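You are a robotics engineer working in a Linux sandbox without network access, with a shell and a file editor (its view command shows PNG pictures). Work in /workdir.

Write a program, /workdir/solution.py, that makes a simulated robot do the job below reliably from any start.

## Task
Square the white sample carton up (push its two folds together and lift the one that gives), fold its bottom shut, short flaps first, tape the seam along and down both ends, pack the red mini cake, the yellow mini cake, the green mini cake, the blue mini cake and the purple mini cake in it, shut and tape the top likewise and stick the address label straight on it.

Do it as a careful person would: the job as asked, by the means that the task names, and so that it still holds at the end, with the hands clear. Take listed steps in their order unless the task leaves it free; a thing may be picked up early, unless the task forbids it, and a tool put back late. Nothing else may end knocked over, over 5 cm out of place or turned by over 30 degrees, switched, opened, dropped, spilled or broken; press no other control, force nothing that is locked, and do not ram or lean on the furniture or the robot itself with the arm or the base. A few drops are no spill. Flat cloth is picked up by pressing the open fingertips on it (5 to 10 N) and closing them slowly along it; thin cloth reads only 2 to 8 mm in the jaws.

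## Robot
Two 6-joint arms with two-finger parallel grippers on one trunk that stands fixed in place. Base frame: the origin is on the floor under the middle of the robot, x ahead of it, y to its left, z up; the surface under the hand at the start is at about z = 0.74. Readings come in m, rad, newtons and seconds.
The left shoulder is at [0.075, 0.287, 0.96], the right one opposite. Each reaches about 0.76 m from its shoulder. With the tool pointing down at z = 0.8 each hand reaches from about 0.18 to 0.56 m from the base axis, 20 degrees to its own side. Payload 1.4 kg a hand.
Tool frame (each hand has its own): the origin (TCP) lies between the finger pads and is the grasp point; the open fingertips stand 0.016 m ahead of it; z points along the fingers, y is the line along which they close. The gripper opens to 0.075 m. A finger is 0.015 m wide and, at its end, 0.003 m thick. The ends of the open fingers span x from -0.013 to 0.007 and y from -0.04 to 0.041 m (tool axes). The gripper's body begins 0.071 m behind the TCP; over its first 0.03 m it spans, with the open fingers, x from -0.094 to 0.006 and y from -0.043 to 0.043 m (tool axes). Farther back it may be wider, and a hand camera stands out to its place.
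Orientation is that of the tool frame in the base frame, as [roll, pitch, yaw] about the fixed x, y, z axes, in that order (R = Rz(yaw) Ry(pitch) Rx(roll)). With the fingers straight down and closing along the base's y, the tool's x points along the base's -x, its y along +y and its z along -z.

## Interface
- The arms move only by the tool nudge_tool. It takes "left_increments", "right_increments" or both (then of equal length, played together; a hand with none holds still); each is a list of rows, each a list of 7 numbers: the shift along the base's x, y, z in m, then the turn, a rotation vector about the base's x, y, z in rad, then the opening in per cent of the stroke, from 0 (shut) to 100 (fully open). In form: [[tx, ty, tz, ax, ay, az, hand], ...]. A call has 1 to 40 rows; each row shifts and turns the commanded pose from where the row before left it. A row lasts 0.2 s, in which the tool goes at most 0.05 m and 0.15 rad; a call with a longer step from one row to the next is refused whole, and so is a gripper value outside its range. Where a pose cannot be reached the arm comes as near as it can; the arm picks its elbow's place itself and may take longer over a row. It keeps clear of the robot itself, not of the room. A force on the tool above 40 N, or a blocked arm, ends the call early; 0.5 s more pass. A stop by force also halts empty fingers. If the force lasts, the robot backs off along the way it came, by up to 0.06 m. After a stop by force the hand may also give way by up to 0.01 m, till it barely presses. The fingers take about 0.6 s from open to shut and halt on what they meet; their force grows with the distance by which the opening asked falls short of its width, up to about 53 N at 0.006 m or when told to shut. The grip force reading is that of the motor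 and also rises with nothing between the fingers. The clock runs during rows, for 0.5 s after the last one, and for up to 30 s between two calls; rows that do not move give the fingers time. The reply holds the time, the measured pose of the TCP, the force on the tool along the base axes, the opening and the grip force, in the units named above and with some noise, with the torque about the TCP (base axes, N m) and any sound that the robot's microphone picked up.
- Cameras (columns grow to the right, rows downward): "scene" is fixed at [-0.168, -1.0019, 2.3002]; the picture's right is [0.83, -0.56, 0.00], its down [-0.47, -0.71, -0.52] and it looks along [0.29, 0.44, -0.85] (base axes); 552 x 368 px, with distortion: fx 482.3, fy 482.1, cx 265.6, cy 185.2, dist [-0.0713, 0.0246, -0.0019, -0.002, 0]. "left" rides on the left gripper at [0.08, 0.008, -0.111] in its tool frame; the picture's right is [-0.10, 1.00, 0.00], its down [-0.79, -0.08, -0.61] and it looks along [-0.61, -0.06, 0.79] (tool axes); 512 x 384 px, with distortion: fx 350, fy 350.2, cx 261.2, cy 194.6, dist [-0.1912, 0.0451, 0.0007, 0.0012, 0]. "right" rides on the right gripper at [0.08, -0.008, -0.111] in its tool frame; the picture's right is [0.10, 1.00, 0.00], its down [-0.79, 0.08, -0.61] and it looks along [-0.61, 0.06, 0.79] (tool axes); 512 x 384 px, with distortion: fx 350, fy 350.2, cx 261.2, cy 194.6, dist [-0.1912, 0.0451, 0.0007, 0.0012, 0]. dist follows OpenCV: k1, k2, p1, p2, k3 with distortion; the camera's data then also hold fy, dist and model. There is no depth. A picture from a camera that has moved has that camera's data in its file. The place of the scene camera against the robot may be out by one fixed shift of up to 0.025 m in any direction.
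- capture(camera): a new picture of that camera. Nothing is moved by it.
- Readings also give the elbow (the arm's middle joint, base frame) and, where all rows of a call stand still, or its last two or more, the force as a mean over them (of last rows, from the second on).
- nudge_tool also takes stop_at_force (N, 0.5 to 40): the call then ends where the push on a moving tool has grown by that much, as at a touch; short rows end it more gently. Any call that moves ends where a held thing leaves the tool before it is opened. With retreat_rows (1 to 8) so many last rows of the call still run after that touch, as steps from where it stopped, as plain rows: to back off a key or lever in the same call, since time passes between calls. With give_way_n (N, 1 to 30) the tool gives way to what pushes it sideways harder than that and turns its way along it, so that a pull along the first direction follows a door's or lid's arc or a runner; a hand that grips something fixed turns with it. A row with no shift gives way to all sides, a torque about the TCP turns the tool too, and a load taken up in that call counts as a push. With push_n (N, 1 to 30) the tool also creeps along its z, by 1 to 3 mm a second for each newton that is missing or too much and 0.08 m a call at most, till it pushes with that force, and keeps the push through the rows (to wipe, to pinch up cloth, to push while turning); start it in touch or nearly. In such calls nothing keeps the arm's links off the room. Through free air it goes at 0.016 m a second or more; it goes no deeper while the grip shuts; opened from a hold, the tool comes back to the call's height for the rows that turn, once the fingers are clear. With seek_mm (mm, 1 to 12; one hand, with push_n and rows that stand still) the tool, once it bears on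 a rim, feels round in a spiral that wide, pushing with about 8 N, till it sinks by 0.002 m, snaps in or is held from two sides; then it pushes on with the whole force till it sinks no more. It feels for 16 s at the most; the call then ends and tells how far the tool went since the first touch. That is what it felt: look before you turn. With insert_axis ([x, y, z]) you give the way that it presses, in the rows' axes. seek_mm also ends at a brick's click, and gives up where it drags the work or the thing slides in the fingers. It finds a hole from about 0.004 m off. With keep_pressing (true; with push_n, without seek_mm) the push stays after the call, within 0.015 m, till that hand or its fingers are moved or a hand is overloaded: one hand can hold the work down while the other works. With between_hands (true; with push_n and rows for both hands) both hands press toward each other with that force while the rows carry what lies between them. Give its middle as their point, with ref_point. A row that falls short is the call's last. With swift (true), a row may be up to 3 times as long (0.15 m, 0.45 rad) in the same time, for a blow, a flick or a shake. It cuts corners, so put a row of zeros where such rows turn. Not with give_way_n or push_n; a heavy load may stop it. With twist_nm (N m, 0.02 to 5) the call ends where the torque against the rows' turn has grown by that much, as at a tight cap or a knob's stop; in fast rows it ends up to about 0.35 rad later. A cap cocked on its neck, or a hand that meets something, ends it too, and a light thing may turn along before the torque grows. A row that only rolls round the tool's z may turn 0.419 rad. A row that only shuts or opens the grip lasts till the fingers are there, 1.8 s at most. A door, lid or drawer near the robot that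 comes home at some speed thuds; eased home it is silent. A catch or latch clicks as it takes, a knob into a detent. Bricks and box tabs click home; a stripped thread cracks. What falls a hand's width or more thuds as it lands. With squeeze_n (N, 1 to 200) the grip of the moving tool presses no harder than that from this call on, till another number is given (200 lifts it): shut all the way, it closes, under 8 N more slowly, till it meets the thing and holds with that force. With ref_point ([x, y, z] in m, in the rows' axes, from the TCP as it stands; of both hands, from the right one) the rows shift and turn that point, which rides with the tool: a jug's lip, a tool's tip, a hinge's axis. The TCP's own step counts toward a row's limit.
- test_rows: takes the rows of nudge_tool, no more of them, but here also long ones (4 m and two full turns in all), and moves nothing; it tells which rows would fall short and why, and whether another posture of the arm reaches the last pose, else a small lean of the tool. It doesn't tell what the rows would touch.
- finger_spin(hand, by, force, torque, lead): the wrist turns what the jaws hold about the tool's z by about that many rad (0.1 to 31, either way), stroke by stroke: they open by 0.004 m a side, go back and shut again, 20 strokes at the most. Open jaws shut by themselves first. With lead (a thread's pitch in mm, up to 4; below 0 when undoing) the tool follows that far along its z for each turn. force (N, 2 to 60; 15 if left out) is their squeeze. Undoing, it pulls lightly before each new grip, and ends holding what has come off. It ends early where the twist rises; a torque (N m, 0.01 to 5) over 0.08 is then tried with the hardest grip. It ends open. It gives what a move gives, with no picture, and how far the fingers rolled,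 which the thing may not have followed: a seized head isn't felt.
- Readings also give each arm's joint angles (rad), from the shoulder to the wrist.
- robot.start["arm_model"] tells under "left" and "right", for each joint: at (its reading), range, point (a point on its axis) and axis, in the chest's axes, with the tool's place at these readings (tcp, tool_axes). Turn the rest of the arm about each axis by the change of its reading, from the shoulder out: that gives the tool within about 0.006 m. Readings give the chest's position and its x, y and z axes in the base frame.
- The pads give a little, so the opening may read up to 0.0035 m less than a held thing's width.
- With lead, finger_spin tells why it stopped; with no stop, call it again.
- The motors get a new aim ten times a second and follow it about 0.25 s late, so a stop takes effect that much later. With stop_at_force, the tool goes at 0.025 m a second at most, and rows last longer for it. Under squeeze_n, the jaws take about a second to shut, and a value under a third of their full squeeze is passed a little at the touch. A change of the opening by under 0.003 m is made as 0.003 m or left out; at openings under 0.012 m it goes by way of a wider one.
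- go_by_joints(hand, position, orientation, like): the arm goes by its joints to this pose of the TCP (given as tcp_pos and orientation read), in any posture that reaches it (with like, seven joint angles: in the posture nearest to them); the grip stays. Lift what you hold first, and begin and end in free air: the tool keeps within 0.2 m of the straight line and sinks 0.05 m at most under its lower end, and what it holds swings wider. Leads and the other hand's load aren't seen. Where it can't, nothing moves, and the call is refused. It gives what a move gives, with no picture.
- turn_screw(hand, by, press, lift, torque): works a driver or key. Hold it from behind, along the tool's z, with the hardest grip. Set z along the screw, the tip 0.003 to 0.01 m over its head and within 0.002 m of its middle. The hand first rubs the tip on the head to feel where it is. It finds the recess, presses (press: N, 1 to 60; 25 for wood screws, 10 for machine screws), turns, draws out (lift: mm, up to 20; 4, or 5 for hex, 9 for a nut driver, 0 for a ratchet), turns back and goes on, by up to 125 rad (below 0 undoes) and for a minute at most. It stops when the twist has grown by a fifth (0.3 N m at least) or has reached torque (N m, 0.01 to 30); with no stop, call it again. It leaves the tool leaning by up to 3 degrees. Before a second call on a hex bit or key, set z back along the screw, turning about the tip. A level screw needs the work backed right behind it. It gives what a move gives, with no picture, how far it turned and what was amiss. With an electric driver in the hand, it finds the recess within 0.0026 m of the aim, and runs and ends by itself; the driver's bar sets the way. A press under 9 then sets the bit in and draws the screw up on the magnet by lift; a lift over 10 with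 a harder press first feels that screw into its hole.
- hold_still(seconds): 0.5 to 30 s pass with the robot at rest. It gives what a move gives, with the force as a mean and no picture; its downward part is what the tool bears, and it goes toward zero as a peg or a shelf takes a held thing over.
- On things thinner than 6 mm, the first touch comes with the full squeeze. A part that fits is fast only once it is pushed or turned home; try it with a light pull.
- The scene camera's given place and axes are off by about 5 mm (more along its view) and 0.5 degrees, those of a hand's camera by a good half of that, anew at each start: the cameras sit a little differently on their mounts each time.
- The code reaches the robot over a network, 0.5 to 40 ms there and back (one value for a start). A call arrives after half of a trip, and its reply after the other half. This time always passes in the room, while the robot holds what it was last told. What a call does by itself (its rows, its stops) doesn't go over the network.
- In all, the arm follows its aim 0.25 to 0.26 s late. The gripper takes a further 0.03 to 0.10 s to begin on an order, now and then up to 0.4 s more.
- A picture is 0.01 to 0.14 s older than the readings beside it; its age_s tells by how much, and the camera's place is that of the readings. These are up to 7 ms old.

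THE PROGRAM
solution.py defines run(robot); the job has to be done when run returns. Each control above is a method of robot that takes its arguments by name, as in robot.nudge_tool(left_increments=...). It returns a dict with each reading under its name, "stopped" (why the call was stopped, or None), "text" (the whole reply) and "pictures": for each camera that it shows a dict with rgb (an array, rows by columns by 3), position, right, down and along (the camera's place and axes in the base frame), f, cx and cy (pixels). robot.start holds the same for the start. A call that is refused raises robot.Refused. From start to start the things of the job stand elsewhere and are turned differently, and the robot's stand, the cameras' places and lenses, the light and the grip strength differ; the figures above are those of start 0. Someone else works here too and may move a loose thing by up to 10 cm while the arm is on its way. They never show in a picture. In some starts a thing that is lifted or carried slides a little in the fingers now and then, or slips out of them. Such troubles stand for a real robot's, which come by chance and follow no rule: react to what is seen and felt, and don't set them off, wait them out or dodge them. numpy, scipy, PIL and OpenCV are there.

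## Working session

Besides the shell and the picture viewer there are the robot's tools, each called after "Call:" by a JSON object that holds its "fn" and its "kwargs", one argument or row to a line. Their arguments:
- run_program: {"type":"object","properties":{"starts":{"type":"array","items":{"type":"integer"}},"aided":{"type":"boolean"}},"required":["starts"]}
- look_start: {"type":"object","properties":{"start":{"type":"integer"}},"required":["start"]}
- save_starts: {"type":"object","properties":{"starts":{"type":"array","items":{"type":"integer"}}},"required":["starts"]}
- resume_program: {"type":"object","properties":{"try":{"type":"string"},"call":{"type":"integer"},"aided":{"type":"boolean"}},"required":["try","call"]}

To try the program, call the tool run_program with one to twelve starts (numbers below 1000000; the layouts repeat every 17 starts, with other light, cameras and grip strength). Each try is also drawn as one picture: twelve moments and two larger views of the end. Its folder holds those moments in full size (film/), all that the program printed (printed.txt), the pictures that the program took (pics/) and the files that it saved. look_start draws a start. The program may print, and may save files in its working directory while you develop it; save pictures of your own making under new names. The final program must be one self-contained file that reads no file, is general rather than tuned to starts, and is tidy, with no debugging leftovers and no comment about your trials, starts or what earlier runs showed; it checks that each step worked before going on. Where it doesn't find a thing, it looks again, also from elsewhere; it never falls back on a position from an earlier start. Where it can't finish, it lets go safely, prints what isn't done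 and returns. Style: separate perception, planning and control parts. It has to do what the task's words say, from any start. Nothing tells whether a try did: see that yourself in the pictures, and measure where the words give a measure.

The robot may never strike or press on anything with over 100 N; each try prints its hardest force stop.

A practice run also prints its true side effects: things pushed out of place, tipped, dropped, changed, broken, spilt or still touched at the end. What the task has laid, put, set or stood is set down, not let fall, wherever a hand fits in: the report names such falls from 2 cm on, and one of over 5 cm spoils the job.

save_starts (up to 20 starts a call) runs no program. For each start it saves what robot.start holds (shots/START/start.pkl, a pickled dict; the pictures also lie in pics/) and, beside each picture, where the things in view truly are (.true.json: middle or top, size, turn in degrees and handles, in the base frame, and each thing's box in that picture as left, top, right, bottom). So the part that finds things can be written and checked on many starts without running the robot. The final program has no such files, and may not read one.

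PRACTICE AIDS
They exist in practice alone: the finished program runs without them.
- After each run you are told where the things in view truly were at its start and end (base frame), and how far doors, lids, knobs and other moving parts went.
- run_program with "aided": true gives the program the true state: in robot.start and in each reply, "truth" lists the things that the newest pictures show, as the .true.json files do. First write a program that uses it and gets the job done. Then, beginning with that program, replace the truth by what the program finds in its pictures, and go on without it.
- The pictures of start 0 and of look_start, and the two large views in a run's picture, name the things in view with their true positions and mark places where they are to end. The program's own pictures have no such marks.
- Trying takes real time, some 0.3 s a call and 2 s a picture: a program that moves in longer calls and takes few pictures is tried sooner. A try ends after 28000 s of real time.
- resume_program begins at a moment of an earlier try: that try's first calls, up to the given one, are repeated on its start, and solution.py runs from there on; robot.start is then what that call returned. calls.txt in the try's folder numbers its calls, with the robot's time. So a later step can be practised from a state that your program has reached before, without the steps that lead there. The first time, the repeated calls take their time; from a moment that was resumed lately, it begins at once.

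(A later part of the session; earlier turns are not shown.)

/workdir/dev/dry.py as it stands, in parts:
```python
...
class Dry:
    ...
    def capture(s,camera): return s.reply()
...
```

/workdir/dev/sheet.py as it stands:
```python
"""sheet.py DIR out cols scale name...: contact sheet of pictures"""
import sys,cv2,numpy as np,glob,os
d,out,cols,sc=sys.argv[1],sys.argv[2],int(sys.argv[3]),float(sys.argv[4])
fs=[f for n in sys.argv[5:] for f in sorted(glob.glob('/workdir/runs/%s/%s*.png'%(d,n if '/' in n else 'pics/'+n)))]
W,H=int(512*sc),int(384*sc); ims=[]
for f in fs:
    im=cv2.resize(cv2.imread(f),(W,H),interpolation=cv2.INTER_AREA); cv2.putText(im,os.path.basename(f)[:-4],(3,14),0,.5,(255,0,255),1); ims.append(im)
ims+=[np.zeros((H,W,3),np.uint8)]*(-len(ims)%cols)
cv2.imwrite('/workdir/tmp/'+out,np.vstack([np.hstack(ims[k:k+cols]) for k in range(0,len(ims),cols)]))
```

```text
truly, at the start (base frame, m): white sample carton middle [0.434, -0.293, 0.742], turned -46.0 degrees; mini cake middle [0.266, 0.2, 0.76], turned 76.0 degrees; white sample carton inside top [0.402, -0.324, 0.828], turned -46.0 degrees; mini cake middle [0.264, 0.007, 0.76], turned 45.0 degrees; mini cake middle [0.364, -0.081, 0.76], turned -24.0 degrees; mini cake middle [0.468, 0.163, 0.76], turned 174.0 degrees; mini cake middle [0.428, 0.062, 0.76], turned -34.0 degrees; address label middle [0.558, 0.041, 0.815], turned -101.0 degrees; white sample carton left wall middle [0.409, -0.268, 0.749], turned to 2.0 degrees (shut 90.0, open 0.0); white sample carton left bottom flap middle [0.345, -0.331, 0.749], turned to 0.0 degrees (shut 90.0, open 0.0); white sample carton left top flap middle [0.474, -0.206, 0.749], turned to 0.0 degrees (shut 90.0, open 0.0); white sample carton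 front bottom flap middle [0.366, -0.359, 0.742], turned to 0.0 degrees (shut 90.0, open 0.0); white sample carton front top flap middle [0.501, -0.228, 0.742], turned to 0.0 degrees (shut 90.0, open 0.0); label feeder middle [0.584, 0.036, 0.777], turned -101.0 degrees; white sample carton back wall middle [0.552, -0.415, 0.752], turned to 178.0 degrees (shut 90.0, open 0.0); white sample carton back bottom flap middle [0.485, -0.481, 0.752], turned to 0.0 degrees (shut 90.0, open 0.0)
truly, at the end (base frame, m): white sample carton middle [0.521, -0.158, 0.792], turned -52.0 degrees; address label middle [0.445, -0.197, 0.845], turned -140.0 degrees; white sample carton back top flap middle [0.419, -0.24, 0.843], turned to 90.2 degrees (shut 90.0, open 0.0); white sample carton back wall middle [0.386, -0.266, 0.792], turned to 90.2 degrees (shut 90.0, open 0.0); white sample carton right top flap middle [0.502, -0.274, 0.839], turned to 90.0 degrees (shut 90.0, open 0.0); white sample carton left top flap middle [0.405, -0.151, 0.839], turned to 90.0 degrees (shut 90.0, open 0.0); white sample carton right wall middle [0.529, -0.308, 0.792], turned to 89.8 degrees (shut 90.0, open 0.0); white sample carton front top flap middle [0.488, -0.185, 0.843], turned to 90.3 degrees (shut 90.0, open 0.0); white sample carton left wall middle [0.378, -0.117, 0.792], turned to 89.8 degrees (shut 90.0, open 0.0)
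truly, parts that move: white sample carton left wall turns from 90 (shut) to 0 (open) degrees: 2 at the start, 2 to 134.6 on the way, 89.8 at the end; white sample carton left bottom flap turns from 90 (shut) to 0 (open) degrees: 0 at the start, 0 to 101.3 on the way, 89.7 at the end; white sample carton left top flap turns from 90 (shut) to 0 (open) degrees: 0 at the start, -0.5 to 101.4 on the way, 90 at the end; white sample carton front bottom flap turns from 90 (shut) to 0 (open) degrees: 0 at the start, -53.9 to 90.3 on the way, 90 at the end; white sample carton front top flap turns from 90 (shut) to 0 (open) degrees: 0 at the start, -42.6 to 90.3 on the way, 90.3 at the end; white sample carton back wall turns from 90 (shut) to 0 (open) degrees: 178 at the start, 45.4 to 178 on the way, 90.2 at the end; white sample carton back bottom flap turns from 90 (shut) to 0 (open) degrees: 0 at the start, -43.1 to 90.3 on the way, 90 at the end; white sample carton right bottom flap turns from 90 (shut) to 0 (open) degrees: -0 at the start, -0 to 150 on the way, 89.7 at the end
The carton is packed, taped and labelled.

start 5012: the program ran to its end; ended at 1382 s after 768 calls; force stops 0; side effects: none; picture: runs/111_start5012/film.png
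truly, at the start (base frame, m): white sample carton middle [0.502, -0.12, 0.742], turned -71.0 degrees; mini cake middle [0.448, 0.067, 0.76], turned 42.0 degrees; white sample carton inside top [0.46, -0.134, 0.828], turned -71.0 degrees; mini cake middle [0.576, 0.317, 0.76], turned 179.0 degrees; mini cake middle [0.388, 0.172, 0.76], turned -175.0 degrees; mini cake middle [0.41, 0.265, 0.76], turned 33.0 degrees; mini cake middle [0.536, 0.11, 0.76], turned -46.0 degrees; address label middle [0.689, 0.163, 0.815], turned -47.0 degrees; white sample carton left bottom flap middle [0.406, -0.116, 0.749], turned to 0.0 degrees (shut 90.0, open 0.0); white sample carton front bottom flap middle [0.413, -0.15, 0.742], turned to 0.0 degrees (shut 90.0, open 0.0); white sample carton left wall middle [0.491, -0.087, 0.749], turned to 2.0 degrees (shut 90.0, open 0.0); white sample carton back bottom flap middle [0.468, -0.311, 0.752], turned to 0.0 degrees (shut 90.0, open 0.0); white sample carton left top flap middle [0.576, -0.058, 0.749], turned to 0.0 degrees (shut 90.0, open 0.0); label feeder middle [0.708, 0.181, 0.777], turned -47.0 degrees; white sample carton front top flap middle [0.591, -0.09, 0.742], turned to 0.0 degrees (shut 90.0, open 0.0); white sample carton right bottom flap middle [0.483, -0.343, 0.745], turned to -0.0 degrees (shut 90.0, open 0.0)
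truly, at the end (base frame, m): white sample carton middle [0.53, -0.168, 0.792], turned -53.0 degrees; address label middle [0.451, -0.211, 0.845], turned -142.0 degrees; white sample carton back top flap middle [0.428, -0.25, 0.843], turned to 90.2 degrees (shut 90.0, open 0.0); white sample carton back wall middle [0.394, -0.276, 0.792], turned to 91.3 degrees (shut 90.0, open 0.0); white sample carton right top flap middle [0.509, -0.285, 0.839], turned to 90.0 degrees (shut 90.0, open 0.0); white sample carton left top flap middle [0.415, -0.159, 0.839], turned to 90.0 degrees (shut 90.0, open 0.0); white sample carton front top flap middle [0.495, -0.194, 0.843], turned to 90.2 degrees (shut 90.0, open 0.0); white sample carton right wall middle [0.536, -0.319, 0.792], turned to 88.7 degrees (shut 90.0, open 0.0); white sample carton left wall middle [0.388, -0.125, 0.792], turned to 88.7 degrees (shut 90.0, open 0.0)
truly, parts that move: white sample carton left bottom flap turns from 90 (shut) to 0 (open) degrees: 0 at the start, -0.4 to 102.1 on the way, 89.7 at the end; white sample carton front bottom flap turns from 90 (shut) to 0 (open) degrees: 0 at the start, -53.7 to 90.3 on the way, 90 at the end; white sample carton left wall turns from 90 (shut) to 0 (open) degrees: 2 at the start, 2 to 135 on the way, 88.7 at the end; white sample carton back bottom flap turns from 90 (shut) to 0 (open) degrees: 0 at the start, -52.5 to 90.3 on the way, 90 at the end; white sample carton left top flap turns from 90 (shut) to 0 (open) degrees: 0 at the start, -1.3 to 102.3 on the way, 90 at the end; white sample carton front top flap turns from 90 (shut) to 0 (open) degrees: 0 at the start, -43.2 to 90.3 on the way, 90.2 at the end; white sample carton right bottom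 flap turns from 90 (shut) to 0 (open) degrees: -0 at the start, -0.9 to 149.7 on the way, 89.7 at the end; white sample carton back wall turns from 90 (shut) to 0 (open) degrees: 178 at the start, 45 to 178 on the way, 91.3 at the end
The carton is packed, taped and labelled.

start 5013: the program ran to its end; ended at 1362 s after 767 calls; force stops 0; side effects: none; picture: runs/111_start5013/film.png
truly, at the start (base frame, m): white sample carton middle [0.312, -0.197, 0.742], turned -97.0 degrees; mini cake middle [0.332, 0.266, 0.76], turned -66.0 degrees; white sample carton inside top [0.268, -0.191, 0.828], turned -97.0 degrees; mini cake middle [0.253, -0.013, 0.76], turned -125.0 degrees; mini cake middle [0.227, 0.13, 0.76], turned 151.0 degrees; mini cake middle [0.362, 0.134, 0.76], turned -94.0 degrees; mini cake middle [0.359, 0.034, 0.76], turned -30.0 degrees; address label middle [0.463, 0.167, 0.815], turned -81.0 degrees; label feeder middle [0.489, 0.171, 0.777], turned -81.0 degrees; white sample carton left bottom flap middle [0.227, -0.151, 0.749], turned to 0.0 degrees (shut 90.0, open 0.0); white sample carton left wall middle [0.316, -0.162, 0.749], turned to 2.0 degrees (shut 90.0, open 0.0); white sample carton front bottom flap middle [0.219, -0.185, 0.742], turned to 0.0 degrees (shut 90.0, open 0.0); white sample carton left top flap middle [0.406, -0.173, 0.749], turned to 0.0 degrees (shut 90.0, open 0.0); white sample carton front top flap middle [0.405, -0.208, 0.742], turned to 0.0 degrees (shut 90.0, open 0.0); white sample carton back bottom flap middle [0.198, -0.354, 0.752], turned to 0.0 degrees (shut 90.0, open 0.0); white sample carton back wall middle [0.291, -0.365, 0.752], turned to 178.0 degrees (shut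 90.0, open 0.0)
truly, at the end (base frame, m): white sample carton middle [0.515, -0.173, 0.792], turned -54.0 degrees; address label middle [0.434, -0.215, 0.845], turned -143.0 degrees; white sample carton back top flap middle [0.411, -0.252, 0.843], turned to 90.2 degrees (shut 90.0, open 0.0); white sample carton back wall middle [0.376, -0.278, 0.792], turned to 90.7 degrees (shut 90.0, open 0.0); white sample carton right top flap middle [0.492, -0.289, 0.839], turned to 89.9 degrees (shut 90.0, open 0.0); white sample carton left top flap middle [0.399, -0.162, 0.839], turned to 89.9 degrees (shut 90.0, open 0.0); white sample carton right wall middle [0.518, -0.324, 0.792], turned to 89.3 degrees (shut 90.0, open 0.0); white sample carton front top flap middle [0.48, -0.199, 0.843], turned to 90.2 degrees (shut 90.0, open 0.0); red tape gun middle [0.508, -0.541, 0.769], turned 0.0 degrees; label feeder middle [0.489, 0.171, 0.777], turned -81.0 degrees
truly, parts that move: white sample carton left bottom flap turns from 90 (shut) to 0 (open) degrees: 0 at the start, 0 to 102.4 on the way, 89.7 at the end; white sample carton left wall turns from 90 (shut) to 0 (open) degrees: 2 at the start, 2 to 135 on the way, 89.3 at the end; white sample carton front bottom flap turns from 90 (shut) to 0 (open) degrees: 0 at the start, -53.7 to 90.3 on the way, 90 at the end; white sample carton left top flap turns from 90 (shut) to 0 (open) degrees: 0 at the start, -2.1 to 102.8 on the way, 89.9 at the end; white sample carton front top flap turns from 90 (shut) to 0 (open) degrees: 0 at the start, -52.2 to 90.3 on the way, 90.2 at the end; white sample carton back bottom flap turns from 90 (shut) to 0 (open) degrees: 0 at the start, -42 to 90.3 on the way, 90 at the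 end; white sample carton back wall turns from 90 (shut) to 0 (open) degrees: 178 at the start, 45 to 178 on the way, 90.7 at the end; white sample carton right wall turns from 90 (shut) to 0 (open) degrees: 2 at the start, 2 to 135 on the way, 89.3 at the end
Trouble: the carton has been moved.
The carton is packed, taped and labelled.

start 5014: the program ran to its end; ended at 1400 s after 774 calls; force stops 0; side effects: none; picture: runs/111_start5014/film.png
truly, at the start (base frame, m): white sample carton middle [0.49, -0.29, 0.742], turned -87.0 degrees; mini cake middle [0.456, 0.11, 0.76], turned -114.0 degrees; white sample carton inside top [0.446, -0.292, 0.828], turned -87.0 degrees; mini cake middle [0.398, -0.107, 0.76], turned -101.0 degrees; mini cake middle [0.483, 0.245, 0.76], turned -121.0 degrees; mini cake middle [0.393, 0.022, 0.76], turned -87.0 degrees; mini cake middle [0.512, -0.111, 0.76], turned 98.0 degrees; address label middle [0.589, 0.03, 0.815], turned -69.0 degrees; white sample carton left bottom flap middle [0.398, -0.26, 0.749], turned to 0.0 degrees (shut 90.0, open 0.0); white sample carton front bottom flap middle [0.396, -0.295, 0.742], turned to 0.0 degrees (shut 90.0, open 0.0); white sample carton left wall middle [0.488, -0.255, 0.749], turned to 2.0 degrees (shut 90.0, open 0.0); white sample carton back bottom flap middle [0.407, -0.465, 0.752], turned to 0.0 degrees (shut 90.0, open 0.0); white sample carton left top flap middle [0.578, -0.249, 0.749], turned to 0.0 degrees (shut 90.0, open 0.0); white sample carton front top flap middle [0.584, -0.284, 0.742], turned to 0.0 degrees (shut 90.0, open 0.0); white sample carton right bottom flap middle [0.413, -0.5, 0.745], turned to -0.0 degrees (shut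 90.0, open 0.0); white sample carton back wall middle [0.5, -0.459, 0.752], turned to 178.0 degrees (shut 90.0, open 0.0)
truly, at the end (base frame, m): white sample carton middle [0.523, -0.168, 0.792], turned -54.0 degrees; address label middle [0.445, -0.204, 0.845], turned -143.0 degrees; white sample carton back top flap middle [0.418, -0.247, 0.843], turned to 90.2 degrees (shut 90.0, open 0.0); white sample carton back wall middle [0.383, -0.272, 0.792], turned to 90.8 degrees (shut 90.0, open 0.0); white sample carton right top flap middle [0.499, -0.284, 0.839], turned to 90.0 degrees (shut 90.0, open 0.0); white sample carton left top flap middle [0.407, -0.156, 0.839], turned to 90.0 degrees (shut 90.0, open 0.0); white sample carton right wall middle [0.524, -0.319, 0.792], turned to 89.2 degrees (shut 90.0, open 0.0); white sample carton front top flap middle [0.488, -0.194, 0.843], turned to 90.2 degrees (shut 90.0, open 0.0)
truly, parts that move: white sample carton left bottom flap turns from 90 (shut) to 0 (open) degrees: 0 at the start, -1.7 to 102.3 on the way, 89.7 at the end; white sample carton front bottom flap turns from 90 (shut) to 0 (open) degrees: 0 at the start, -53.3 to 90.3 on the way, 90 at the end; white sample carton left wall turns from 90 (shut) to 0 (open) degrees: 2 at the start, 2 to 134.6 on the way, 89.2 at the end; white sample carton back bottom flap turns from 90 (shut) to 0 (open) degrees: 0 at the start, -43.1 to 90.3 on the way, 90 at the end; white sample carton left top flap turns from 90 (shut) to 0 (open) degrees: 0 at the start, 0 to 100.8 on the way, 90 at the end; white sample carton front top flap turns from 90 (shut) to 0 (open) degrees: 0 at the start, -52.3 to 90.3 on the way, 90.2 at the end; white sample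 carton right bottom flap turns from 90 (shut) to 0 (open) degrees: -0 at the start, -0 to 153.2 on the way, 89.7 at the end; white sample carton back wall turns from 90 (shut) to 0 (open) degrees: 178 at the start, 45.4 to 178 on the way, 90.8 at the end
The carton is packed, taped and labelled.

start 5015: the program ran to its end; ended at 1314 s after 715 calls; force stops 0; side effects: none; picture: runs/111_start5015/film.png
truly, at the start (base frame, m): white sample carton middle [0.352, -0.234, 0.742], turned -110.0 degrees; mini cake middle [0.302, 0.277, 0.76], turned -38.0 degrees; white sample carton inside top [0.311, -0.218, 0.828], turned -110.0 degrees; mini cake middle [0.262, 0.041, 0.76], turned -45.0 degrees; mini cake middle [0.376, -0.052, 0.76], turned 84.0 degrees; mini cake middle [0.437, 0.163, 0.76], turned -39.0 degrees; mini cake middle [0.333, 0.132, 0.76], turned -127.0 degrees; address label middle [0.555, -0.042, 0.815], turned -113.0 degrees; white sample carton left wall middle [0.365, -0.201, 0.749], turned to 2.0 degrees (shut 90.0, open 0.0); white sample carton left bottom flap middle [0.28, -0.17, 0.749], turned to 0.0 degrees (shut 90.0, open 0.0); white sample carton front bottom flap middle [0.264, -0.201, 0.742], turned to 0.0 degrees (shut 90.0, open 0.0); white sample carton left top flap middle [0.449, -0.232, 0.749], turned to 0.0 degrees (shut 90.0, open 0.0); white sample carton front top flap middle [0.44, -0.267, 0.742], turned to 0.0 degrees (shut 90.0, open 0.0); white sample carton back wall middle [0.293, -0.393, 0.752], turned to 178.0 degrees (shut 90.0, open 0.0); white sample carton back bottom flap middle [0.205, -0.36, 0.752], turned to 0.0 degrees (shut 90.0, open 0.0); label feeder middle [0.579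, -0.052, 0.777], turned -113.0 degrees
truly, at the end (base frame, m): white sample carton middle [0.51, -0.171, 0.792], turned -53.0 degrees; address label middle [0.432, -0.211, 0.845], turned -142.0 degrees; white sample carton back top flap middle [0.406, -0.249, 0.843], turned to 90.2 degrees (shut 90.0, open 0.0); white sample carton back wall middle [0.371, -0.275, 0.792], turned to 90.3 degrees (shut 90.0, open 0.0); white sample carton right top flap middle [0.487, -0.286, 0.839], turned to 89.9 degrees (shut 90.0, open 0.0); red tape gun middle [0.404, -0.652, 0.769], turned 4.0 degrees; white sample carton left top flap middle [0.394, -0.16, 0.839], turned to 89.9 degrees (shut 90.0, open 0.0); white sample carton right wall middle [0.513, -0.321, 0.792], turned to 89.7 degrees (shut 90.0, open 0.0); white sample carton front top flap middle [0.475, -0.197, 0.843], turned to 90.1 degrees (shut 90.0, open 0.0)
truly, parts that move: white sample carton left wall turns from 90 (shut) to 0 (open) degrees: 2 at the start, 2 to 134.9 on the way, 89.7 at the end; white sample carton left bottom flap turns from 90 (shut) to 0 (open) degrees: 0 at the start, -0.2 to 100.6 on the way, 89.7 at the end; white sample carton front bottom flap turns from 90 (shut) to 0 (open) degrees: 0 at the start, -53 to 90.3 on the way, 90 at the end; white sample carton left top flap turns from 90 (shut) to 0 (open) degrees: 0 at the start, -1.5 to 101.2 on the way, 89.9 at the end; white sample carton front top flap turns from 90 (shut) to 0 (open) degrees: 0 at the start, -52.4 to 90.3 on the way, 90.1 at the end; white sample carton back wall turns from 90 (shut) to 0 (open) degrees: 178 at the start, 45.1 to 178 on the way, 90.3 at the end; white sample carton back bottom flap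 turns from 90 (shut) to 0 (open) degrees: 0 at the start, -42.3 to 90.3 on the way, 90 at the end; white sample carton right wall turns from 90 (shut) to 0 (open) degrees: 2 at the start, 2 to 134.9 on the way, 89.7 at the end
The carton is packed, taped and labelled.

start 5016: the program ran to its end; ended at 1454 s after 811 calls; force stops 0; side effects: none; picture: runs/111_start5016/film.png
truly, at the start (base frame, m): white sample carton middle [0.523, -0.15, 0.742], turned -87.0 degrees; mini cake middle [0.572, 0.283, 0.76], turned 4.0 degrees; white sample carton inside top [0.479, -0.153, 0.828], turned -87.0 degrees; mini cake middle [0.436, 0.159, 0.76], turned -23.0 degrees; mini cake middle [0.446, 0.062, 0.76], turned -95.0 degrees; mini cake middle [0.595, 0.198, 0.76], turned -27.0 degrees; mini cake middle [0.588, 0.034, 0.76], turned -5.0 degrees; address label middle [0.712, 0.004, 0.815], turned -69.0 degrees; white sample carton left bottom flap middle [0.431, -0.12, 0.749], turned to 0.0 degrees (shut 90.0, open 0.0); white sample carton front bottom flap middle [0.429, -0.156, 0.742], turned to 0.0 degrees (shut 90.0, open 0.0); white sample carton left wall middle [0.521, -0.115, 0.749], turned to 2.0 degrees (shut 90.0, open 0.0); white sample carton back bottom flap middle [0.439, -0.325, 0.752], turned to 0.0 degrees (shut 90.0, open 0.0); white sample carton right bottom flap middle [0.445, -0.36, 0.745], turned to -0.0 degrees (shut 90.0, open 0.0); white sample carton back wall middle [0.532, -0.32, 0.752], turned to 178.0 degrees (shut 90.0, open 0.0)
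truly, at the end (base frame, m): white sample carton middle [0.518, -0.165, 0.792], turned -53.0 degrees; address label middle [0.443, -0.209, 0.845], turned -142.0 degrees; white sample carton back top flap middle [0.416, -0.246, 0.843], turned to 90.2 degrees (shut 90.0, open 0.0); white sample carton back wall middle [0.382, -0.272, 0.792], turned to 91.4 degrees (shut 90.0, open 0.0); white sample carton right top flap middle [0.497, -0.282, 0.839], turned to 90.0 degrees (shut 90.0, open 0.0); white sample carton left top flap middle [0.403, -0.155, 0.839], turned to 90.0 degrees (shut 90.0, open 0.0); white sample carton right wall middle [0.523, -0.316, 0.792], turned to 88.6 degrees (shut 90.0, open 0.0); white sample carton front top flap middle [0.484, -0.19, 0.843], turned to 90.2 degrees (shut 90.0, open 0.0)
truly, parts that move: white sample carton left bottom flap turns from 90 (shut) to 0 (open) degrees: 0 at the start, -0.3 to 103.8 on the way, 89.7 at the end; white sample carton front bottom flap turns from 90 (shut) to 0 (open) degrees: 0 at the start, -52.9 to 90.3 on the way, 90 at the end; white sample carton left wall turns from 90 (shut) to 0 (open) degrees: 2 at the start, 2 to 135 on the way, 88.6 at the end; white sample carton back bottom flap turns from 90 (shut) to 0 (open) degrees: 0 at the start, -52.7 to 90.3 on the way, 90 at the end; white sample carton right bottom flap turns from 90 (shut) to 0 (open) degrees: -0 at the start, -1.6 to 150.5 on the way, 89.7 at the end; white sample carton back wall turns from 90 (shut) to 0 (open) degrees: 178 at the start, 45 to 178 on the way, 91.4 at the end; white sample carton left top flap turns from 90 (shut) to 0 (open) degrees: 0 at the start, 0 to 100.7 on the way, 90 at the end; white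 sample carton front top flap turns from 90 (shut) to 0 (open) degrees: 0 at the start, -44.5 to 90.3 on the way, 90.2 at the end
The carton is packed, taped and labelled.
```

```bash
cd /workdir/dev; ls /workdir/runs/111_start5007/pics/*.png | xargs -n1 basename | sed 's/.png//; s/_left/l/; s/_right/r/' | tr '\n' ' '; echo; cd /workdir/runs;  awk '{printf "%s:%s%s ", $1, $2, substr($4,1,1)}' 111_start5007/calls.txt | tr ' ' '\n' | sed -n 350,510p | tr '\n' ' '; cd /workdir/dev; sed -n '/---- cakes/,/---- label/p' plans.py; grep -n "def travel" -A45 mover.py control.py | cut -d- -f3- | head -80
```

```text
000l 000r 000_scene 004l 008l 011l 015l 018l 021l 025l 028l 033r 036r 040r 043r 046r 050r 053r 057r 062l 085l 086r 089l 090r 121l 122r 135l 136r 140r 143r 150r 154r 174l 175r 194l 195r 213l 214r 247l 248r 267l 268r 278l 279r 283r 286r 292r 295r 300l 352l 353r 356r 364l 365r 377l 378r 390l 391r 403l 404r 408r 417r 431l 432r 437r 446r 458l 459r 464r 472r 487l 488r 492r 501r 517l 518r 521r 525r 532r 547l 548r 565l 566r 583l 584r 615l 616r 634l 635r 638r 641r 646r 649r 653l 702l 703r 707r 710l 711r 715l 729l 730r 750l 751r 754r 757r 764r 767r 777r 
350:656.8n 351:657.9n 352:658.6n 353:660.6n 354:663.7n 355:668.2h 356:670.2n 357:671.2n 358:676.6n 359:677.6h 360:677.6c 361:677.7c 362:685.4n 363:689.0n 364:690.0h 365:690.1c 366:691.5n 367:692.2n 368:692.9n 369:696.6n 370:698.0n 371:705.3n 372:706.3h 373:706.4c 374:709.5n 375:711.0n 376:711.8n 377:712.5n 378:713.2n 379:714.5n 380:715.3n 381:716.1n 382:717.2n 383:719.1n 384:720.1n 385:724.1n 386:725.1h 387:725.1c 388:725.1c 389:732.6n 390:736.1n 391:737.1h 392:737.1c 393:738.5n 394:739.2n 395:740.0n 396:740.7n 397:744.2n 398:745.5n 399:750.1n 400:751.1h 401:751.1c 402:755.9n 403:757.4n 404:758.1n 405:759.5n 406:760.2n 407:760.9n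 408:762.0n 409:764.0n 410:764.9n 411:770.9n 412:771.9h 413:771.9c 414:771.9c 415:779.6n 416:783.1n 417:784.1h 418:784.1c 419:785.5n 420:786.2n 421:787.0n 422:790.5n 423:791.8n 424:797.8n 425:798.8h 426:798.8c 427:805.8n 428:807.1n 429:807.8n 430:808.5n 431:809.3n 432:810.6n 433:811.5n 434:812.5n 435:813.6n 436:815.5n 437:816.5n 438:819.9n 439:820.9h 440:820.9c 441:820.9c 442:829.0n 443:832.0n 444:833.0h 445:833.0c 446:834.4n 447:835.3n 448:836.0n 449:836.8n 450:840.3n 451:841.8n 452:844.9n 453:845.9h 454:845.9c 455:852.6n 456:853.5n 457:854.2n 458:855.3n 459:856.4n 460:857.2n 461:858.3n 462:862.1n 463:862.8g 464:863.5g 465:864.3n 466:865.2n 467:868.9n 468:869.9h 469:869.9c 470:869.9c 471:875.3n 472:876.4h 473:876.4c 474:880.0n 475:884.3n 476:885.3h 477:885.4c 478:886.8n 479:887.5n 480:891.0n 481:892.3n 482:898.5n 483:899.5h 484:899.5c 485:901.6n 486:902.9n 487:903.7n 488:904.4n 489:905.1n 490:906.5n 491:907.4n 492:908.1n 493:909.2n 494:911.0n 495:911.7n 496:914.9n 497:916.0h 498:916.0c 499:916.0c 500:923.1n 501:925.9n 502:927.0n 503:927.7n 504:929.6n 505:931.8n 506:932.7n 507:934.1n 508:935.4n 509:937.2n 510:938.1n # ---- cakes --------------------------------------------------------------------------
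def cake_grips(tilts, yaws):
    """Poses of the tool in a cake's frame: the fingers close level, and the tool tilts about that line."""
    return np.array([pose((0, 0, 0.029), rz(yaw * DEG) @ ry(tilt * DEG) @ FINGERS_DOWN) for tilt in tilts for yaw in yaws])


CAKE_OPENING, CAKE_TILTS, CAKE_YAWS = 0.075, (-50, -40, -30, -20, -10, 0, 10, 20), range(0, 360, 15)
CAKE_SPOTS = ((-0.076, -0.08, 0.04), (-0.076, -0.08, -0.04), (-0.012, -0.028, 0.04), (-0.012, -0.028, -0.04), (0.028, 0.012, 0))


def cake_merits(arms, hand, name, T):
    """Merits by (tilt, yaw) of the grips on a cake that stands at T."""
    poses = T @ cake_grips(CAKE_TILTS, CAKE_YAWS)
    table = np.minimum(*(arms.merits(hand, P, CAKE_OPENING, (name,), ends=0) * 1.5 for P in (pose(0.008 * EZ) @ poses, pose(0.06 * EZ) @ poses)))
    return table.reshape(len(CAKE_TILTS), -1)


def later_merit(arms, name, T):
    """The merit of the best grip of either hand on a cake at T, once the open carton stands at its site."""
    with arms.supposing({"carton": ready_to_pack(standing_site(arms, FOLDING_YAW))}):
        return max(cake_merits(arms, hand, name, T).max() for hand in SIDE)


def hemmed_in(arms, name):
    """Whether a cake had better be fetched before the carton stands in the way."""
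    T = arms.things[name].T
    return later_merit(arms, name, T) < min(0.12, max(cake_merits(arms, hand, name, T).max() for hand in SIDE) - 0.02)


def plan_cake_move(arms, name, zone, tilts=None):
    """A free spot for a cake clear of the zone's points, where it can be taken again (given tilts: by the right hand with one of them).
    Returns the hand that carries it there, the tilt of its grip and its pose at the spot."""
    cake, others = arms.things[name], [other for other in arms.things if other not in (name, "table")]
    spots = [on_table((x, y)) for x in np.arange(0.22, 0.62, 0.025) for y in np.arange(-0.1, 0.34, 0.025)]
    spots = [T for T in spots if arms.things["bench"].inside(T[:3, 3]) > 0.05 and cake.moved_to(T).blocks()[0].distance(zone).min() > 0.03
             and clearance(arms, T[:3, 3] + np.outer((0.02, 0.075), EZ), others) > Cake.RADIUS + 0.022]
    spots.sort(key=lambda T: norm(T[:2, 3] - (0.33, -0.1)) + 0.3 * norm(T[:3, 3] - cake.T[:3, 3]))
    taking, found = {hand: cake_merits(arms, hand, name, cake.T).max(1) for hand in SIDE}, (-9,)
    for T in spots:
        for hand in [hand for hand in SIDE if taking[hand].max() > found[0]]:
            setting = cake_merits(arms, hand, name, T)
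            merits = np.minimum(np.minimum(taking[hand], setting.max(1)), 0.15) - 0.0002 * np.abs(CAKE_TILTS)
            retaking = later_merit(arms, name, T) - 0.05 if tilts is None else cake_merits(arms, "right", name, T)[tilts].max()
            merit, tilt = min(merits.max(), retaking), merits.argmax()
            if merit > found[0]:
                found = (merit, hand, tilt, T @ cake_grips([CAKE_TILTS[tilt]], CAKE_YAWS)[setting[tilt].argmax()])
        if found[0] > 0.08:
            break
    require(found[0], "move the %s cake" % name)
    return found[1:]


def plan_packing(arms, carton, number):
    """For each tilt of the grip, the right hand's roomiest way to lower a cake into the carton and slide it along the floor to the
    spot of that number. Returns paths of the tool and their merits."""
    first, last, y = CAKE_SPOTS[number]
    leans = np.array([pose((0, 0, 0.02 + 0.022 * np.sin(lean * DEG)), expm(heading(way) * lean * DEG)) @ pose((0, 0, -0.02))
                      for lean, count in ((0, 1), (8, 6), (15, 8)) for way in np.arange(count) * 2 * PI / count])
    held = leans[None] @ cake_grips(CAKE_TILTS, CAKE_YAWS)[:, None]
    paths = np.array([carton.T @ pose(vec(*place) + FLOOR * EZ) @ held for place in (
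        (0.7 * first, 0, 0.12), (first, y, 0.052), (first, y, 0.006), (last, y, 0.004), (last, y, 0.04))])
    beside = carton.blocks([key for key in carton.flaps if key[0] == -1])
    beside += [Drum(carton.T @ pose((*spot[1:], FLOOR)), Cake.RADIUS + 0.002, (0, Cake.HEIGHT)) for spot in CAKE_SPOTS[:number]]
    merits = np.min([arms.merits("right", poses, 0.066, ("carton", *COLOURS), beside, ends=0) for poses in paths], 0)
    merits = (np.minimum(merits, 0.25) + leans[:, 2, 2] - 1).reshape(len(CAKE_TILTS), -1)
    return paths.reshape(len(paths), len(merits), -1, 4, 4).swapaxes(0, 1)[np.arange(len(merits)), :, merits.argmax(1)], merits.max(1)


# ---- label --------------------------------------------------------------------------
mover.py:73:    def travel(self, targets, opening=None, **options):
        """Move hands to postures or poses, round whatever is in the way; both at once where they stay well apart."""
        opening = {hand: self.goal[hand].opening if opening is None else opening[hand] if isinstance(opening, dict) else opening for hand in targets}
        waiting = list(targets)
        while waiting:
            routes = {hand: route for hand in waiting for route in [self.way(hand, targets[hand], opening[hand])] if route}
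            if not routes:
                stuck = OTHER[waiting[0]]
                if len(waiting) < 2 or norm(self.posture(stuck) - PARK[stuck]) < 0.01:
                    raise Failure("the %s arm has no free way" % waiting[0])
                self.travel({stuck: PARK[stuck]})
                continue
            if len(routes) == 2:
                a, b = (arm_balls(self.model[hand], self.postures_along(hand, routes[hand]), self.shape(hand, STROKE)) for hand in SIDE)
                if min(gaps_between((a[0][i], a[1]), (b[0][j], b[1])).min() for i, j in (np.s_[5:, :-5], np.s_[:, :], np.s_[:-5, 5:])) < 0.03:
                    del routes["left"]
            stop = self.swing(routes, opening, **options)
            if stop:
                raise Failure("an arm was stopped on its way: %s" % stop)
            waiting = [hand for hand in waiting if hand not in routes]
        for hand in self.adrift & set(targets):
            with contextlib.suppress(self.robot.Refused):
                self.jump(hand, inverse(hand, self.aim[hand]), self.goal[hand])

    def take(self, hand, spheres, mass=0.0, centre=(0, 0, 0)):
        """From now on the hand carries these spheres and this mass, given in the tool frame."""
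        self.held[hand], self.model[hand].load = spheres, (mass, np.asarray(centre, float))

    def let_go(self, hand, opening):
        """Open the hand where it is, with no push left in the arm that would throw it down."""
        self.take(hand, NOTHING)
        self.play({hand: [Step(raised(self.where(hand), 0.002), opening=opening)] * 3})
```

```bash
cd /workdir/dev; ./py sheet.py 111_start5007 a.png 4 0.85 417_ 446_ 472_ 532_ 488_ 492_ 501_ 517_ 518_ 521_ 548_ 566_; sed -n 1,72p mover.py
```

```text
from control import *


PARK = {"left": vec(-0.5, -0.3, 1.7, 1.3, 1.57, 0), "right": vec(-0.7, -0.3, 1.7, 1.3, 1.57, 0)}
NOTHING = np.zeros((0, 4))


class Mover(Arms):
    """Arms that find their own way among the known things."""

    def __init__(self, robot):
        super().__init__(robot)
        self.things = {"table": TABLE, "trunk": TRUNK}
        self.held = {hand: NOTHING for hand in SIDE}
        self.leeway = 0.0  # merit that is granted to every pose

    def blocks(self, without=()):
        return [block for name, thing in self.things.items() if name not in without for block in thing.blocks()]

    @contextlib.contextmanager
    def supposing(self, changes):
        """Plan as if the named things were as given; None stands for gone."""
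        known = self.things
        self.things = {name: thing for name, thing in {**known, **changes}.items() if thing}
        try:
            yield
        finally:
            self.things = known

    def shape(self, hand, opening=None):
        return np.vstack([hand_balls(hand, self.goal[hand].opening if opening is None else opening), self.held[hand]])

    def posture(self, hand):
        return self.model[hand].joints_for(self.aimed(hand))

    def spheres(self, hand, poses, opening=None):
        return arm_balls(self.model[hand], self.model[hand].rough_joints(np.asarray(poses)), self.shape(hand, opening))

    def body(self, hand):
        """Spheres round the arm as it stands, without its load."""
        return arm_balls(self.model[hand], self.joints(hand), hand_balls(hand, self.goal[hand].opening))

    def commanded_spheres(self, hand, steps, opening):
        return arm_balls(self.model[hand], [self.command_joints(hand, step) for step in steps], hand_balls(hand, opening))

    def room(self, hand, opening=None, without=(), alone=False):
        other = OTHER[hand]
        return Room(self.model[hand], self.shape(hand, opening), self.blocks(without), None if alone else self.spheres(other, self.aimed(other)))

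    def merits(self, hand, poses, opening=None, without=(), touched=(), alone=True, ends=2):
        """How roomy each pose is: the least of joint margin (rad) and clearance (dm).
        The fingers' ends count for nothing, and the hand may come close to the touched blocks."""
        poses = np.asarray(poses)
        postures = self.model[hand].rough_joints(poses.reshape(-1, 4, 4))
        merits = np.min([joint_margin(postures)] + [0.6 * np.abs(postures - q).max(1) - 0.04 for q in self.barred[hand]], 0)
        reached = merits > -0.05 - self.leeway
        if reached.any():
            room = self.room(hand, opening, without, alone)
            room.in_hand = room.in_hand[ends:]
            room_merits = 10 * room.clearance(postures[reached])
            if touched:
                room_merits = np.minimum(room_merits, 0.05 + 20 * gaps(*arm_balls(room.model, postures[reached], room.in_hand), touched))
            merits[reached] = np.minimum(merits[reached], room_merits)
        return merits.reshape(poses.shape[:-2]) + self.leeway

    def way(self, hand, target, opening):
        q = self.model[hand].joints_for(self.within_reach(hand, target)) if np.ndim(target) == 2 else target
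        if joint_margin(q) < -0.1:
            raise Failure("a pose is beyond the reach of the %s arm" % hand)
        shunned = self.blocks(set(self.things) - {"carton"})
        return self.room(hand, max(self.goal[hand].opening, opening)).route(self.posture(hand), q, shunned)
```

View /workdir/tmp/a.png

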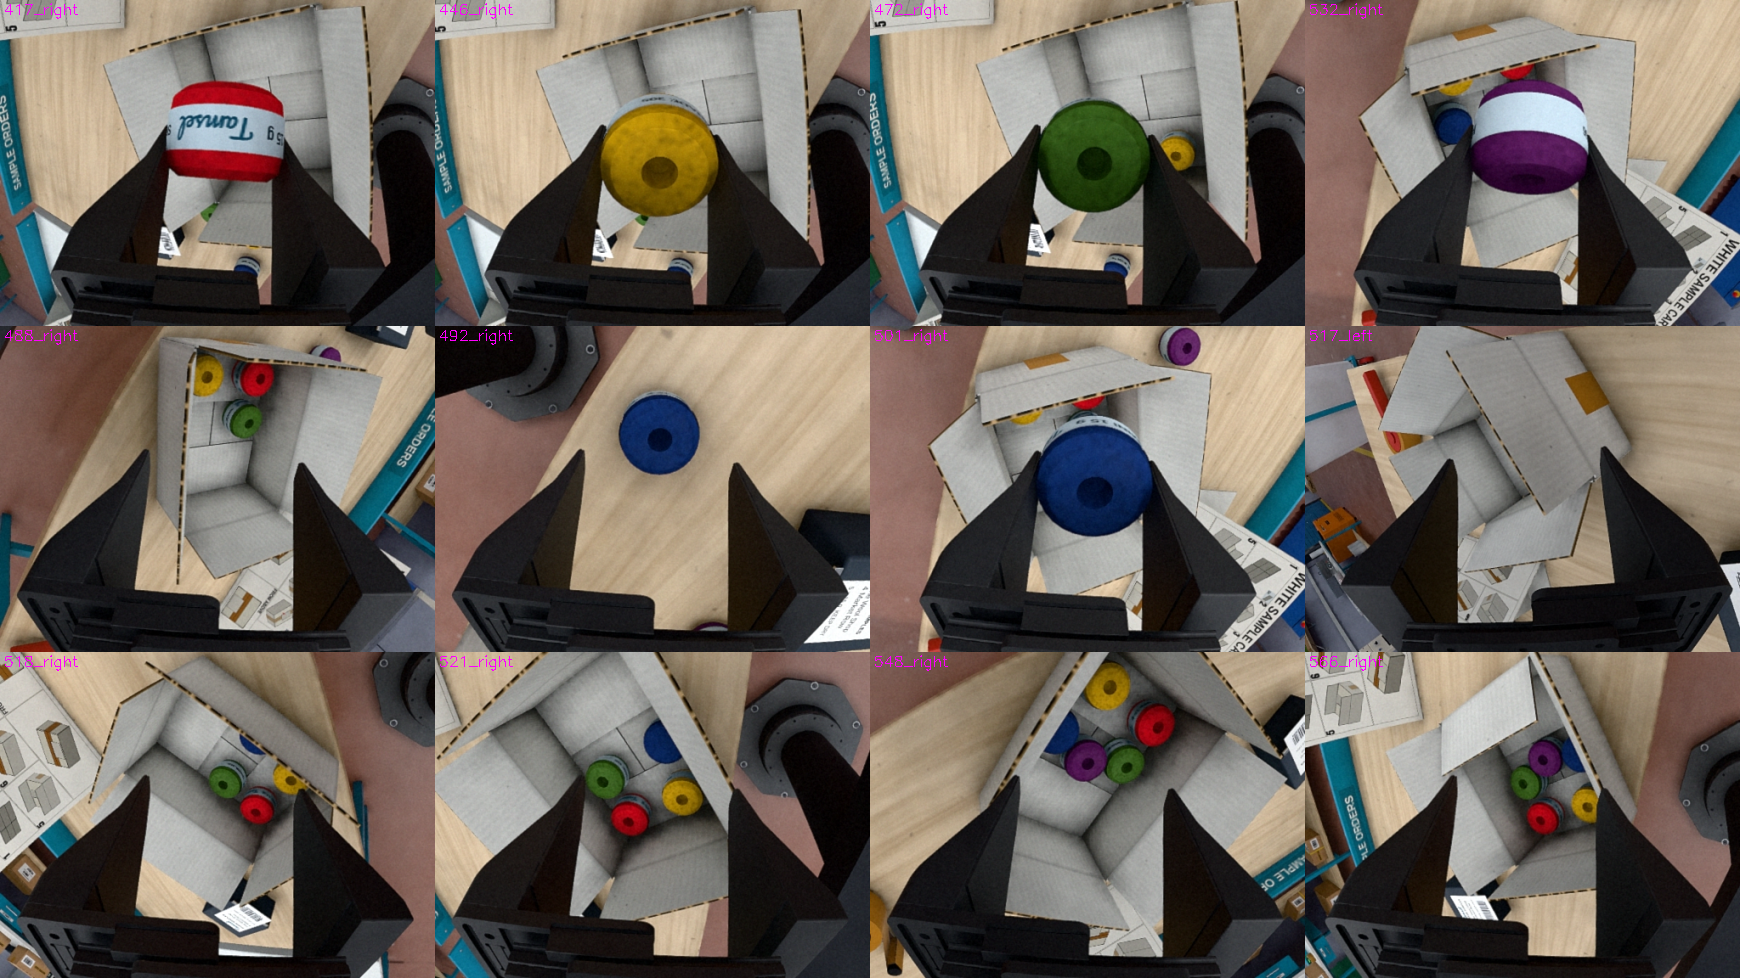

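```bash
cd /workdir; cat > solution.py <<'E'
def run(robot):
    s = robot.start
    print(s["stopped"], s["right_grip_width"], s["right_tcp_pos"], s["right_orientation"], s["right_joint angles"], s.get("heard"))
    robot.capture(camera="right")
    r = robot.capture(camera="scene")
    for t in r.get("truth", []):
        if "cake" in t["name"] or "top flap" in t["name"] or t["name"].endswith("carton"): print(t)
E
```

```text
(no output)
```

Call:
{"fn": "resume_program", "kwargs": {
  "try": "111_start5007",
  "call": 455,
  "aided": true
}}

```text
start 5007: the program ran to its end; ended at 853 s after 2 calls; force stops 0; side effects: so navy was dropped, not set down; mini cake was let fall 18 cm into its place; picture: runs/112_start5007/film.png
truly, at the start (base frame, m): white sample carton middle [0.408, -0.235, 0.742], turned -82.0 degrees; mini cake middle [0.455, 0.237, 0.76], turned 4.0 degrees; white sample carton inside top [0.364, -0.242, 0.828], turned -82.0 degrees; mini cake middle [0.386, 0.041, 0.76], turned -41.0 degrees; mini cake middle [0.357, -0.054, 0.76], turned -102.0 degrees; mini cake middle [0.361, 0.155, 0.76], turned -80.0 degrees; mini cake middle [0.557, -0.014, 0.76], turned 79.0 degrees; address label middle [0.567, 0.132, 0.815], turned -62.0 degrees; white sample carton left bottom flap middle [0.315, -0.213, 0.749], turned to 0.0 degrees (shut 90.0, open 0.0); white sample carton left wall middle [0.404, -0.201, 0.749], turned to 2.0 degrees (shut 90.0, open 0.0); white sample carton front bottom flap middle [0.315, -0.248, 0.742], turned to 0.0 degrees (shut 90.0, open 0.0); white sample carton left top flap middle [0.493, -0.188, 0.749], turned to 0.0 degrees (shut 90.0, open 0.0); white sample carton front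 top flap middle [0.501, -0.222, 0.742], turned to 0.0 degrees (shut 90.0, open 0.0); white sample carton back bottom flap middle [0.339, -0.417, 0.752], turned to 0.0 degrees (shut 90.0, open 0.0); white sample carton back wall middle [0.432, -0.404, 0.752], turned to 178.0 degrees (shut 90.0, open 0.0); white sample carton right bottom flap middle [0.348, -0.451, 0.745], turned to -0.0 degrees (shut 90.0, open 0.0)
truly, at the end (base frame, m): white sample carton middle [0.519, -0.164, 0.792], turned -58.0 degrees; mini cake middle [0.442, -0.12, 0.767], turned 14.0 degrees; white sample carton inside top [0.446, -0.21, 0.748], turned -58.0 degrees; mini cake middle [0.369, -0.164, 0.767], turned 155.0 degrees; mini cake middle [0.474, -0.178, 0.765], turned -148.0 degrees; mini cake middle [0.394, -0.235, 0.764], turned -155.0 degrees; mini cake middle [0.557, -0.014, 0.76], turned 79.0 degrees; address label middle [0.567, 0.132, 0.815], turned -62.0 degrees; white sample carton back top flap middle [0.355, -0.268, 0.881], turned to -28.2 degrees (shut 90.0, open 0.0); white sample carton left top flap middle [0.38, -0.107, 0.882], turned to -0.4 degrees (shut 90.0, open 0.0); white sample carton front top flap middle [0.536, -0.153, 0.881], turned to -27.9 degrees (shut 90.0, open 0.0); white sample carton right top flap middle [0.511, -0.313, 0.882], turned to -0.0 degrees (shut 90.0, open 0.0); white sample carton back wall middle [0.372, -0.257, 0.792], turned to 90.0 degrees (shut 90.0, open 0.0); white sample carton left wall middle [0.38, -0.107, 0.792], turned to 90.0 degrees (shut 90.0, open 0.0); white sample carton right wall middle [0.511, -0.313, 0.792], turned to 90.0 degrees (shut 90.0, open 0.0); white sample carton back bottom flap middle [0.409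, -0.234, 0.742], turned to 90.2 degrees (shut 90.0, open 0.0)
truly, parts that move: white sample carton left bottom flap turns from 90 (shut) to 0 (open) degrees: 0 at the start, 0 to 99.7 on the way, 89.9 at the end; white sample carton left wall turns from 90 (shut) to 0 (open) degrees: 2 at the start, 2 to 135 on the way, 90 at the end; white sample carton front bottom flap turns from 90 (shut) to 0 (open) degrees: 0 at the start, -52.8 to 90.3 on the way, 90.2 at the end; white sample carton left top flap turns from 90 (shut) to 0 (open) degrees: 0 at the start, -0.4 to 0 on the way, -0.4 at the end; white sample carton front top flap turns from 90 (shut) to 0 (open) degrees: 0 at the start, -52.3 to 23.3 on the way, -27.9 at the end; white sample carton back bottom flap turns from 90 (shut) to 0 (open) degrees: 0 at the start, -42.4 to 90.3 on the way, 90.2 at the end; white sample carton back wall turns from 90 (shut) to 0 (open) degrees: 178 at the start, 45 to 178 on the way, 90 at the end; white sample carton right bottom flap turns from 90 (shut) to 0 (open) degrees: -0 at the start, -0 to 152.7 on the way, 89.9 at the end
stopped in row 24 (right hand): the held thing left the tool; the commanded pose is now the measured one 0.0248 [0.4347, -0.209, 0.9372] [3.11, 0.02, -1.857] [0.318, 0.562, 0.0, 1.269, 1.325, 1.538, -0.967] thud
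{'name': 'white sample carton', 'centre': [0.519, -0.164, 0.792], 'size': [0.24, 0.101, 0.004], 'yaw': -58.0, 'tilt': 90, 'foot_top_z': [0.742, 0.843]}
{'name': 'mini cake', 'centre': [0.442, -0.12, 0.767], 'size': [0.055, 0.055, 0.04], 'yaw': 14.0, 'tilt': 0, 'foot_top_z': [0.747, 0.787]}
{'name': 'mini cake', 'centre': [0.369, -0.164, 0.767], 'size': [0.055, 0.055, 0.04], 'yaw': 155.0, 'tilt': 0, 'foot_top_z': [0.747, 0.787]}
{'name': 'mini cake', 'centre': [0.474, -0.178, 0.765], 'size': [0.055, 0.055, 0.04], 'yaw': -148.0, 'tilt': 5, 'foot_top_z': [0.743, 0.788]}
{'name': 'mini cake', 'centre': [0.394, -0.235, 0.764], 'size': [0.055, 0.055, 0.04], 'yaw': -155.0, 'tilt': 180, 'foot_top_z': [0.743, 0.784]}
{'name': 'mini cake', 'centre': [0.557, -0.014, 0.76], 'size': [0.055, 0.055, 0.04], 'yaw': 79.0, 'tilt': 0, 'foot_top_z': [0.74, 0.78]}
{'name': 'white sample carton back top flap', 'centre': [0.355, -0.268, 0.881], 'handles': [[0.341, -0.276, 0.912]], 'moves': 'turns', 'axis': [-0.53, 0.85, 0.0], 'pivot': [0.372, -0.257, 0.843], 'now': -28.2, 'shut_open': [90.0, 0.0]}
{'name': 'white sample carton left top flap', 'centre': [0.38, -0.107, 0.882], 'handles': [[0.38, -0.107, 0.917]], 'moves': 'turns', 'axis': [0.84, 0.53, 0.0], 'pivot': [0.38, -0.107, 0.839], 'now': -0.4, 'shut_open': [90.0, 0.0]}
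{'name': 'white sample carton front top flap', 'centre': [0.536, -0.153, 0.881], 'handles': [[0.55, -0.145, 0.912]], 'moves': 'turns', 'axis': [0.53, -0.85, 0.0], 'pivot': [0.519, -0.164, 0.843], 'now': -27.9, 'shut_open': [90.0, 0.0]}
{'name': 'white sample carton right top flap', 'centre': [0.511, -0.313, 0.882], 'handles': [[0.511, -0.313, 0.917]], 'moves': 'turns', 'axis': [-0.84, -0.53, 0.0], 'pivot': [0.511, -0.313, 0.839], 'now': -0.0, 'shut_open': [90.0, 0.0]}
```

```bash
cd /workdir; cp tmp/final_106.py solution.py; ls runs/112*/pics/; cd dev; grep -n "def route" -A50 planning.py | cut -d- -f2- ; grep -n "def find_cake" -A25 finders.py | cut -d- -f2-; grep -n "def holds" -A12 finders.py | cut -d- -f2-
```

```text
504_right.json
504_right.png
505_scene.json
505_scene.png
68:    def route(self, start, goal, shunned):
        """Postures that lead from start to goal, if possible well wide of the robot itself and of the shunned blocks; or None."""
        def own(postures):
            return arm_balls(self.model, postures, self.in_hand)

        def to_other(postures):
            return gaps_between(own(postures), self.other)

        if to_other(goal)[0] < -0.008:
            return None
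        rules = [(self.clearance, 0.025, 0.04), (Room(self.model, self.in_hand, TRUNK).clearance, 0.045, 0.06), (to_other, 0.05, 0.08)]
        rules += [(lambda q: gaps(*own(q), shunned), 0.05, 0.1)] * bool(shunned)
        return find_route(start, goal, rules, 80) or find_route(start, goal, rules[:1], 600)


def find_route(start, goal, rules, tries):
    """Postures that lead from start to goal by straight joint moves, or None.
    Each rule has a measure of clearance, how much of it is wanted, and how fast (m/rad) it has to grow from the ends on."""
    ends = np.array([start, goal])
    spares = [measure(ends) - 0.003 for measure, _, _ in rules]

    def free(a, b):
        q = np.linspace(a, b, int(np.abs(b - a).max() / 0.04) + 2)
        from_ends = np.abs(q[:, None] - ends).max(-1)
        return all((measure(q) >= np.minimum(wanted, (spare + growth * from_ends).min(1))).all()
                   for (measure, wanted, growth), spare in zip(rules, spares))

    if free(start, goal):
        return [goal]
    random = np.random.default_rng(0)
    trees = [[start]], [[goal]]
    for k in range(tries):
        centre = start + (goal - start) * random.random() + vec(0, -0.25, -0.1, 0, 0, 0)
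        target = np.clip(centre + random.normal(0, min(0.8, 0.2 + k / 200), 6), JOINT_LOW + 0.08, JOINT_HIGH - 0.08)
        target[2] = max(target[2], 0.7)
        reached = []
        for tree in trees:
            path = min(tree, key=lambda path: norm(path[-1] - target))
            for part in (1, 0.4):
                q = path[-1] + (target - path[-1]) * part
                if free(path[-1], q):
                    tree.append(path + [q])
                    reached += [tree[-1]] * (part == 1)
                    break
        if len(reached) == 2:
            path = reached[0] + reached[1][-2::-1]
            for _ in range(3):
                path = [q for a, b in zip(path, path[1:]) for q in (a, (a + b) / 2)] + [goal]
                short, k = [start], 0
                while k < len(path) - 1:
                    k = next(j for j in range(len(path) - 1, k, -1) if j == k + 1 or free(path[k], path[j]))
325:def holds(carton, colour, evidences):
    """Whether the top of a cake shows inside the open carton."""
    return share(colour, evidences, carton.T @ pose((FLOOR + 0.035) * EZ), (-0.115, 0.115), (-0.08, 0.08)) > 0.015


def shows_label(T, evidences):
    return share("white", evidences, T, (-0.02, 0.05), (-0.03, 0.03)) > 0.4


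def taped_share(carton, evidences, first, last):
    """The share of the seam between two places along it on which tape shows."""
    return share("tape", evidences, carton.T @ pose(TOP * EZ), (first, last), (-0.007, 0.008))
```

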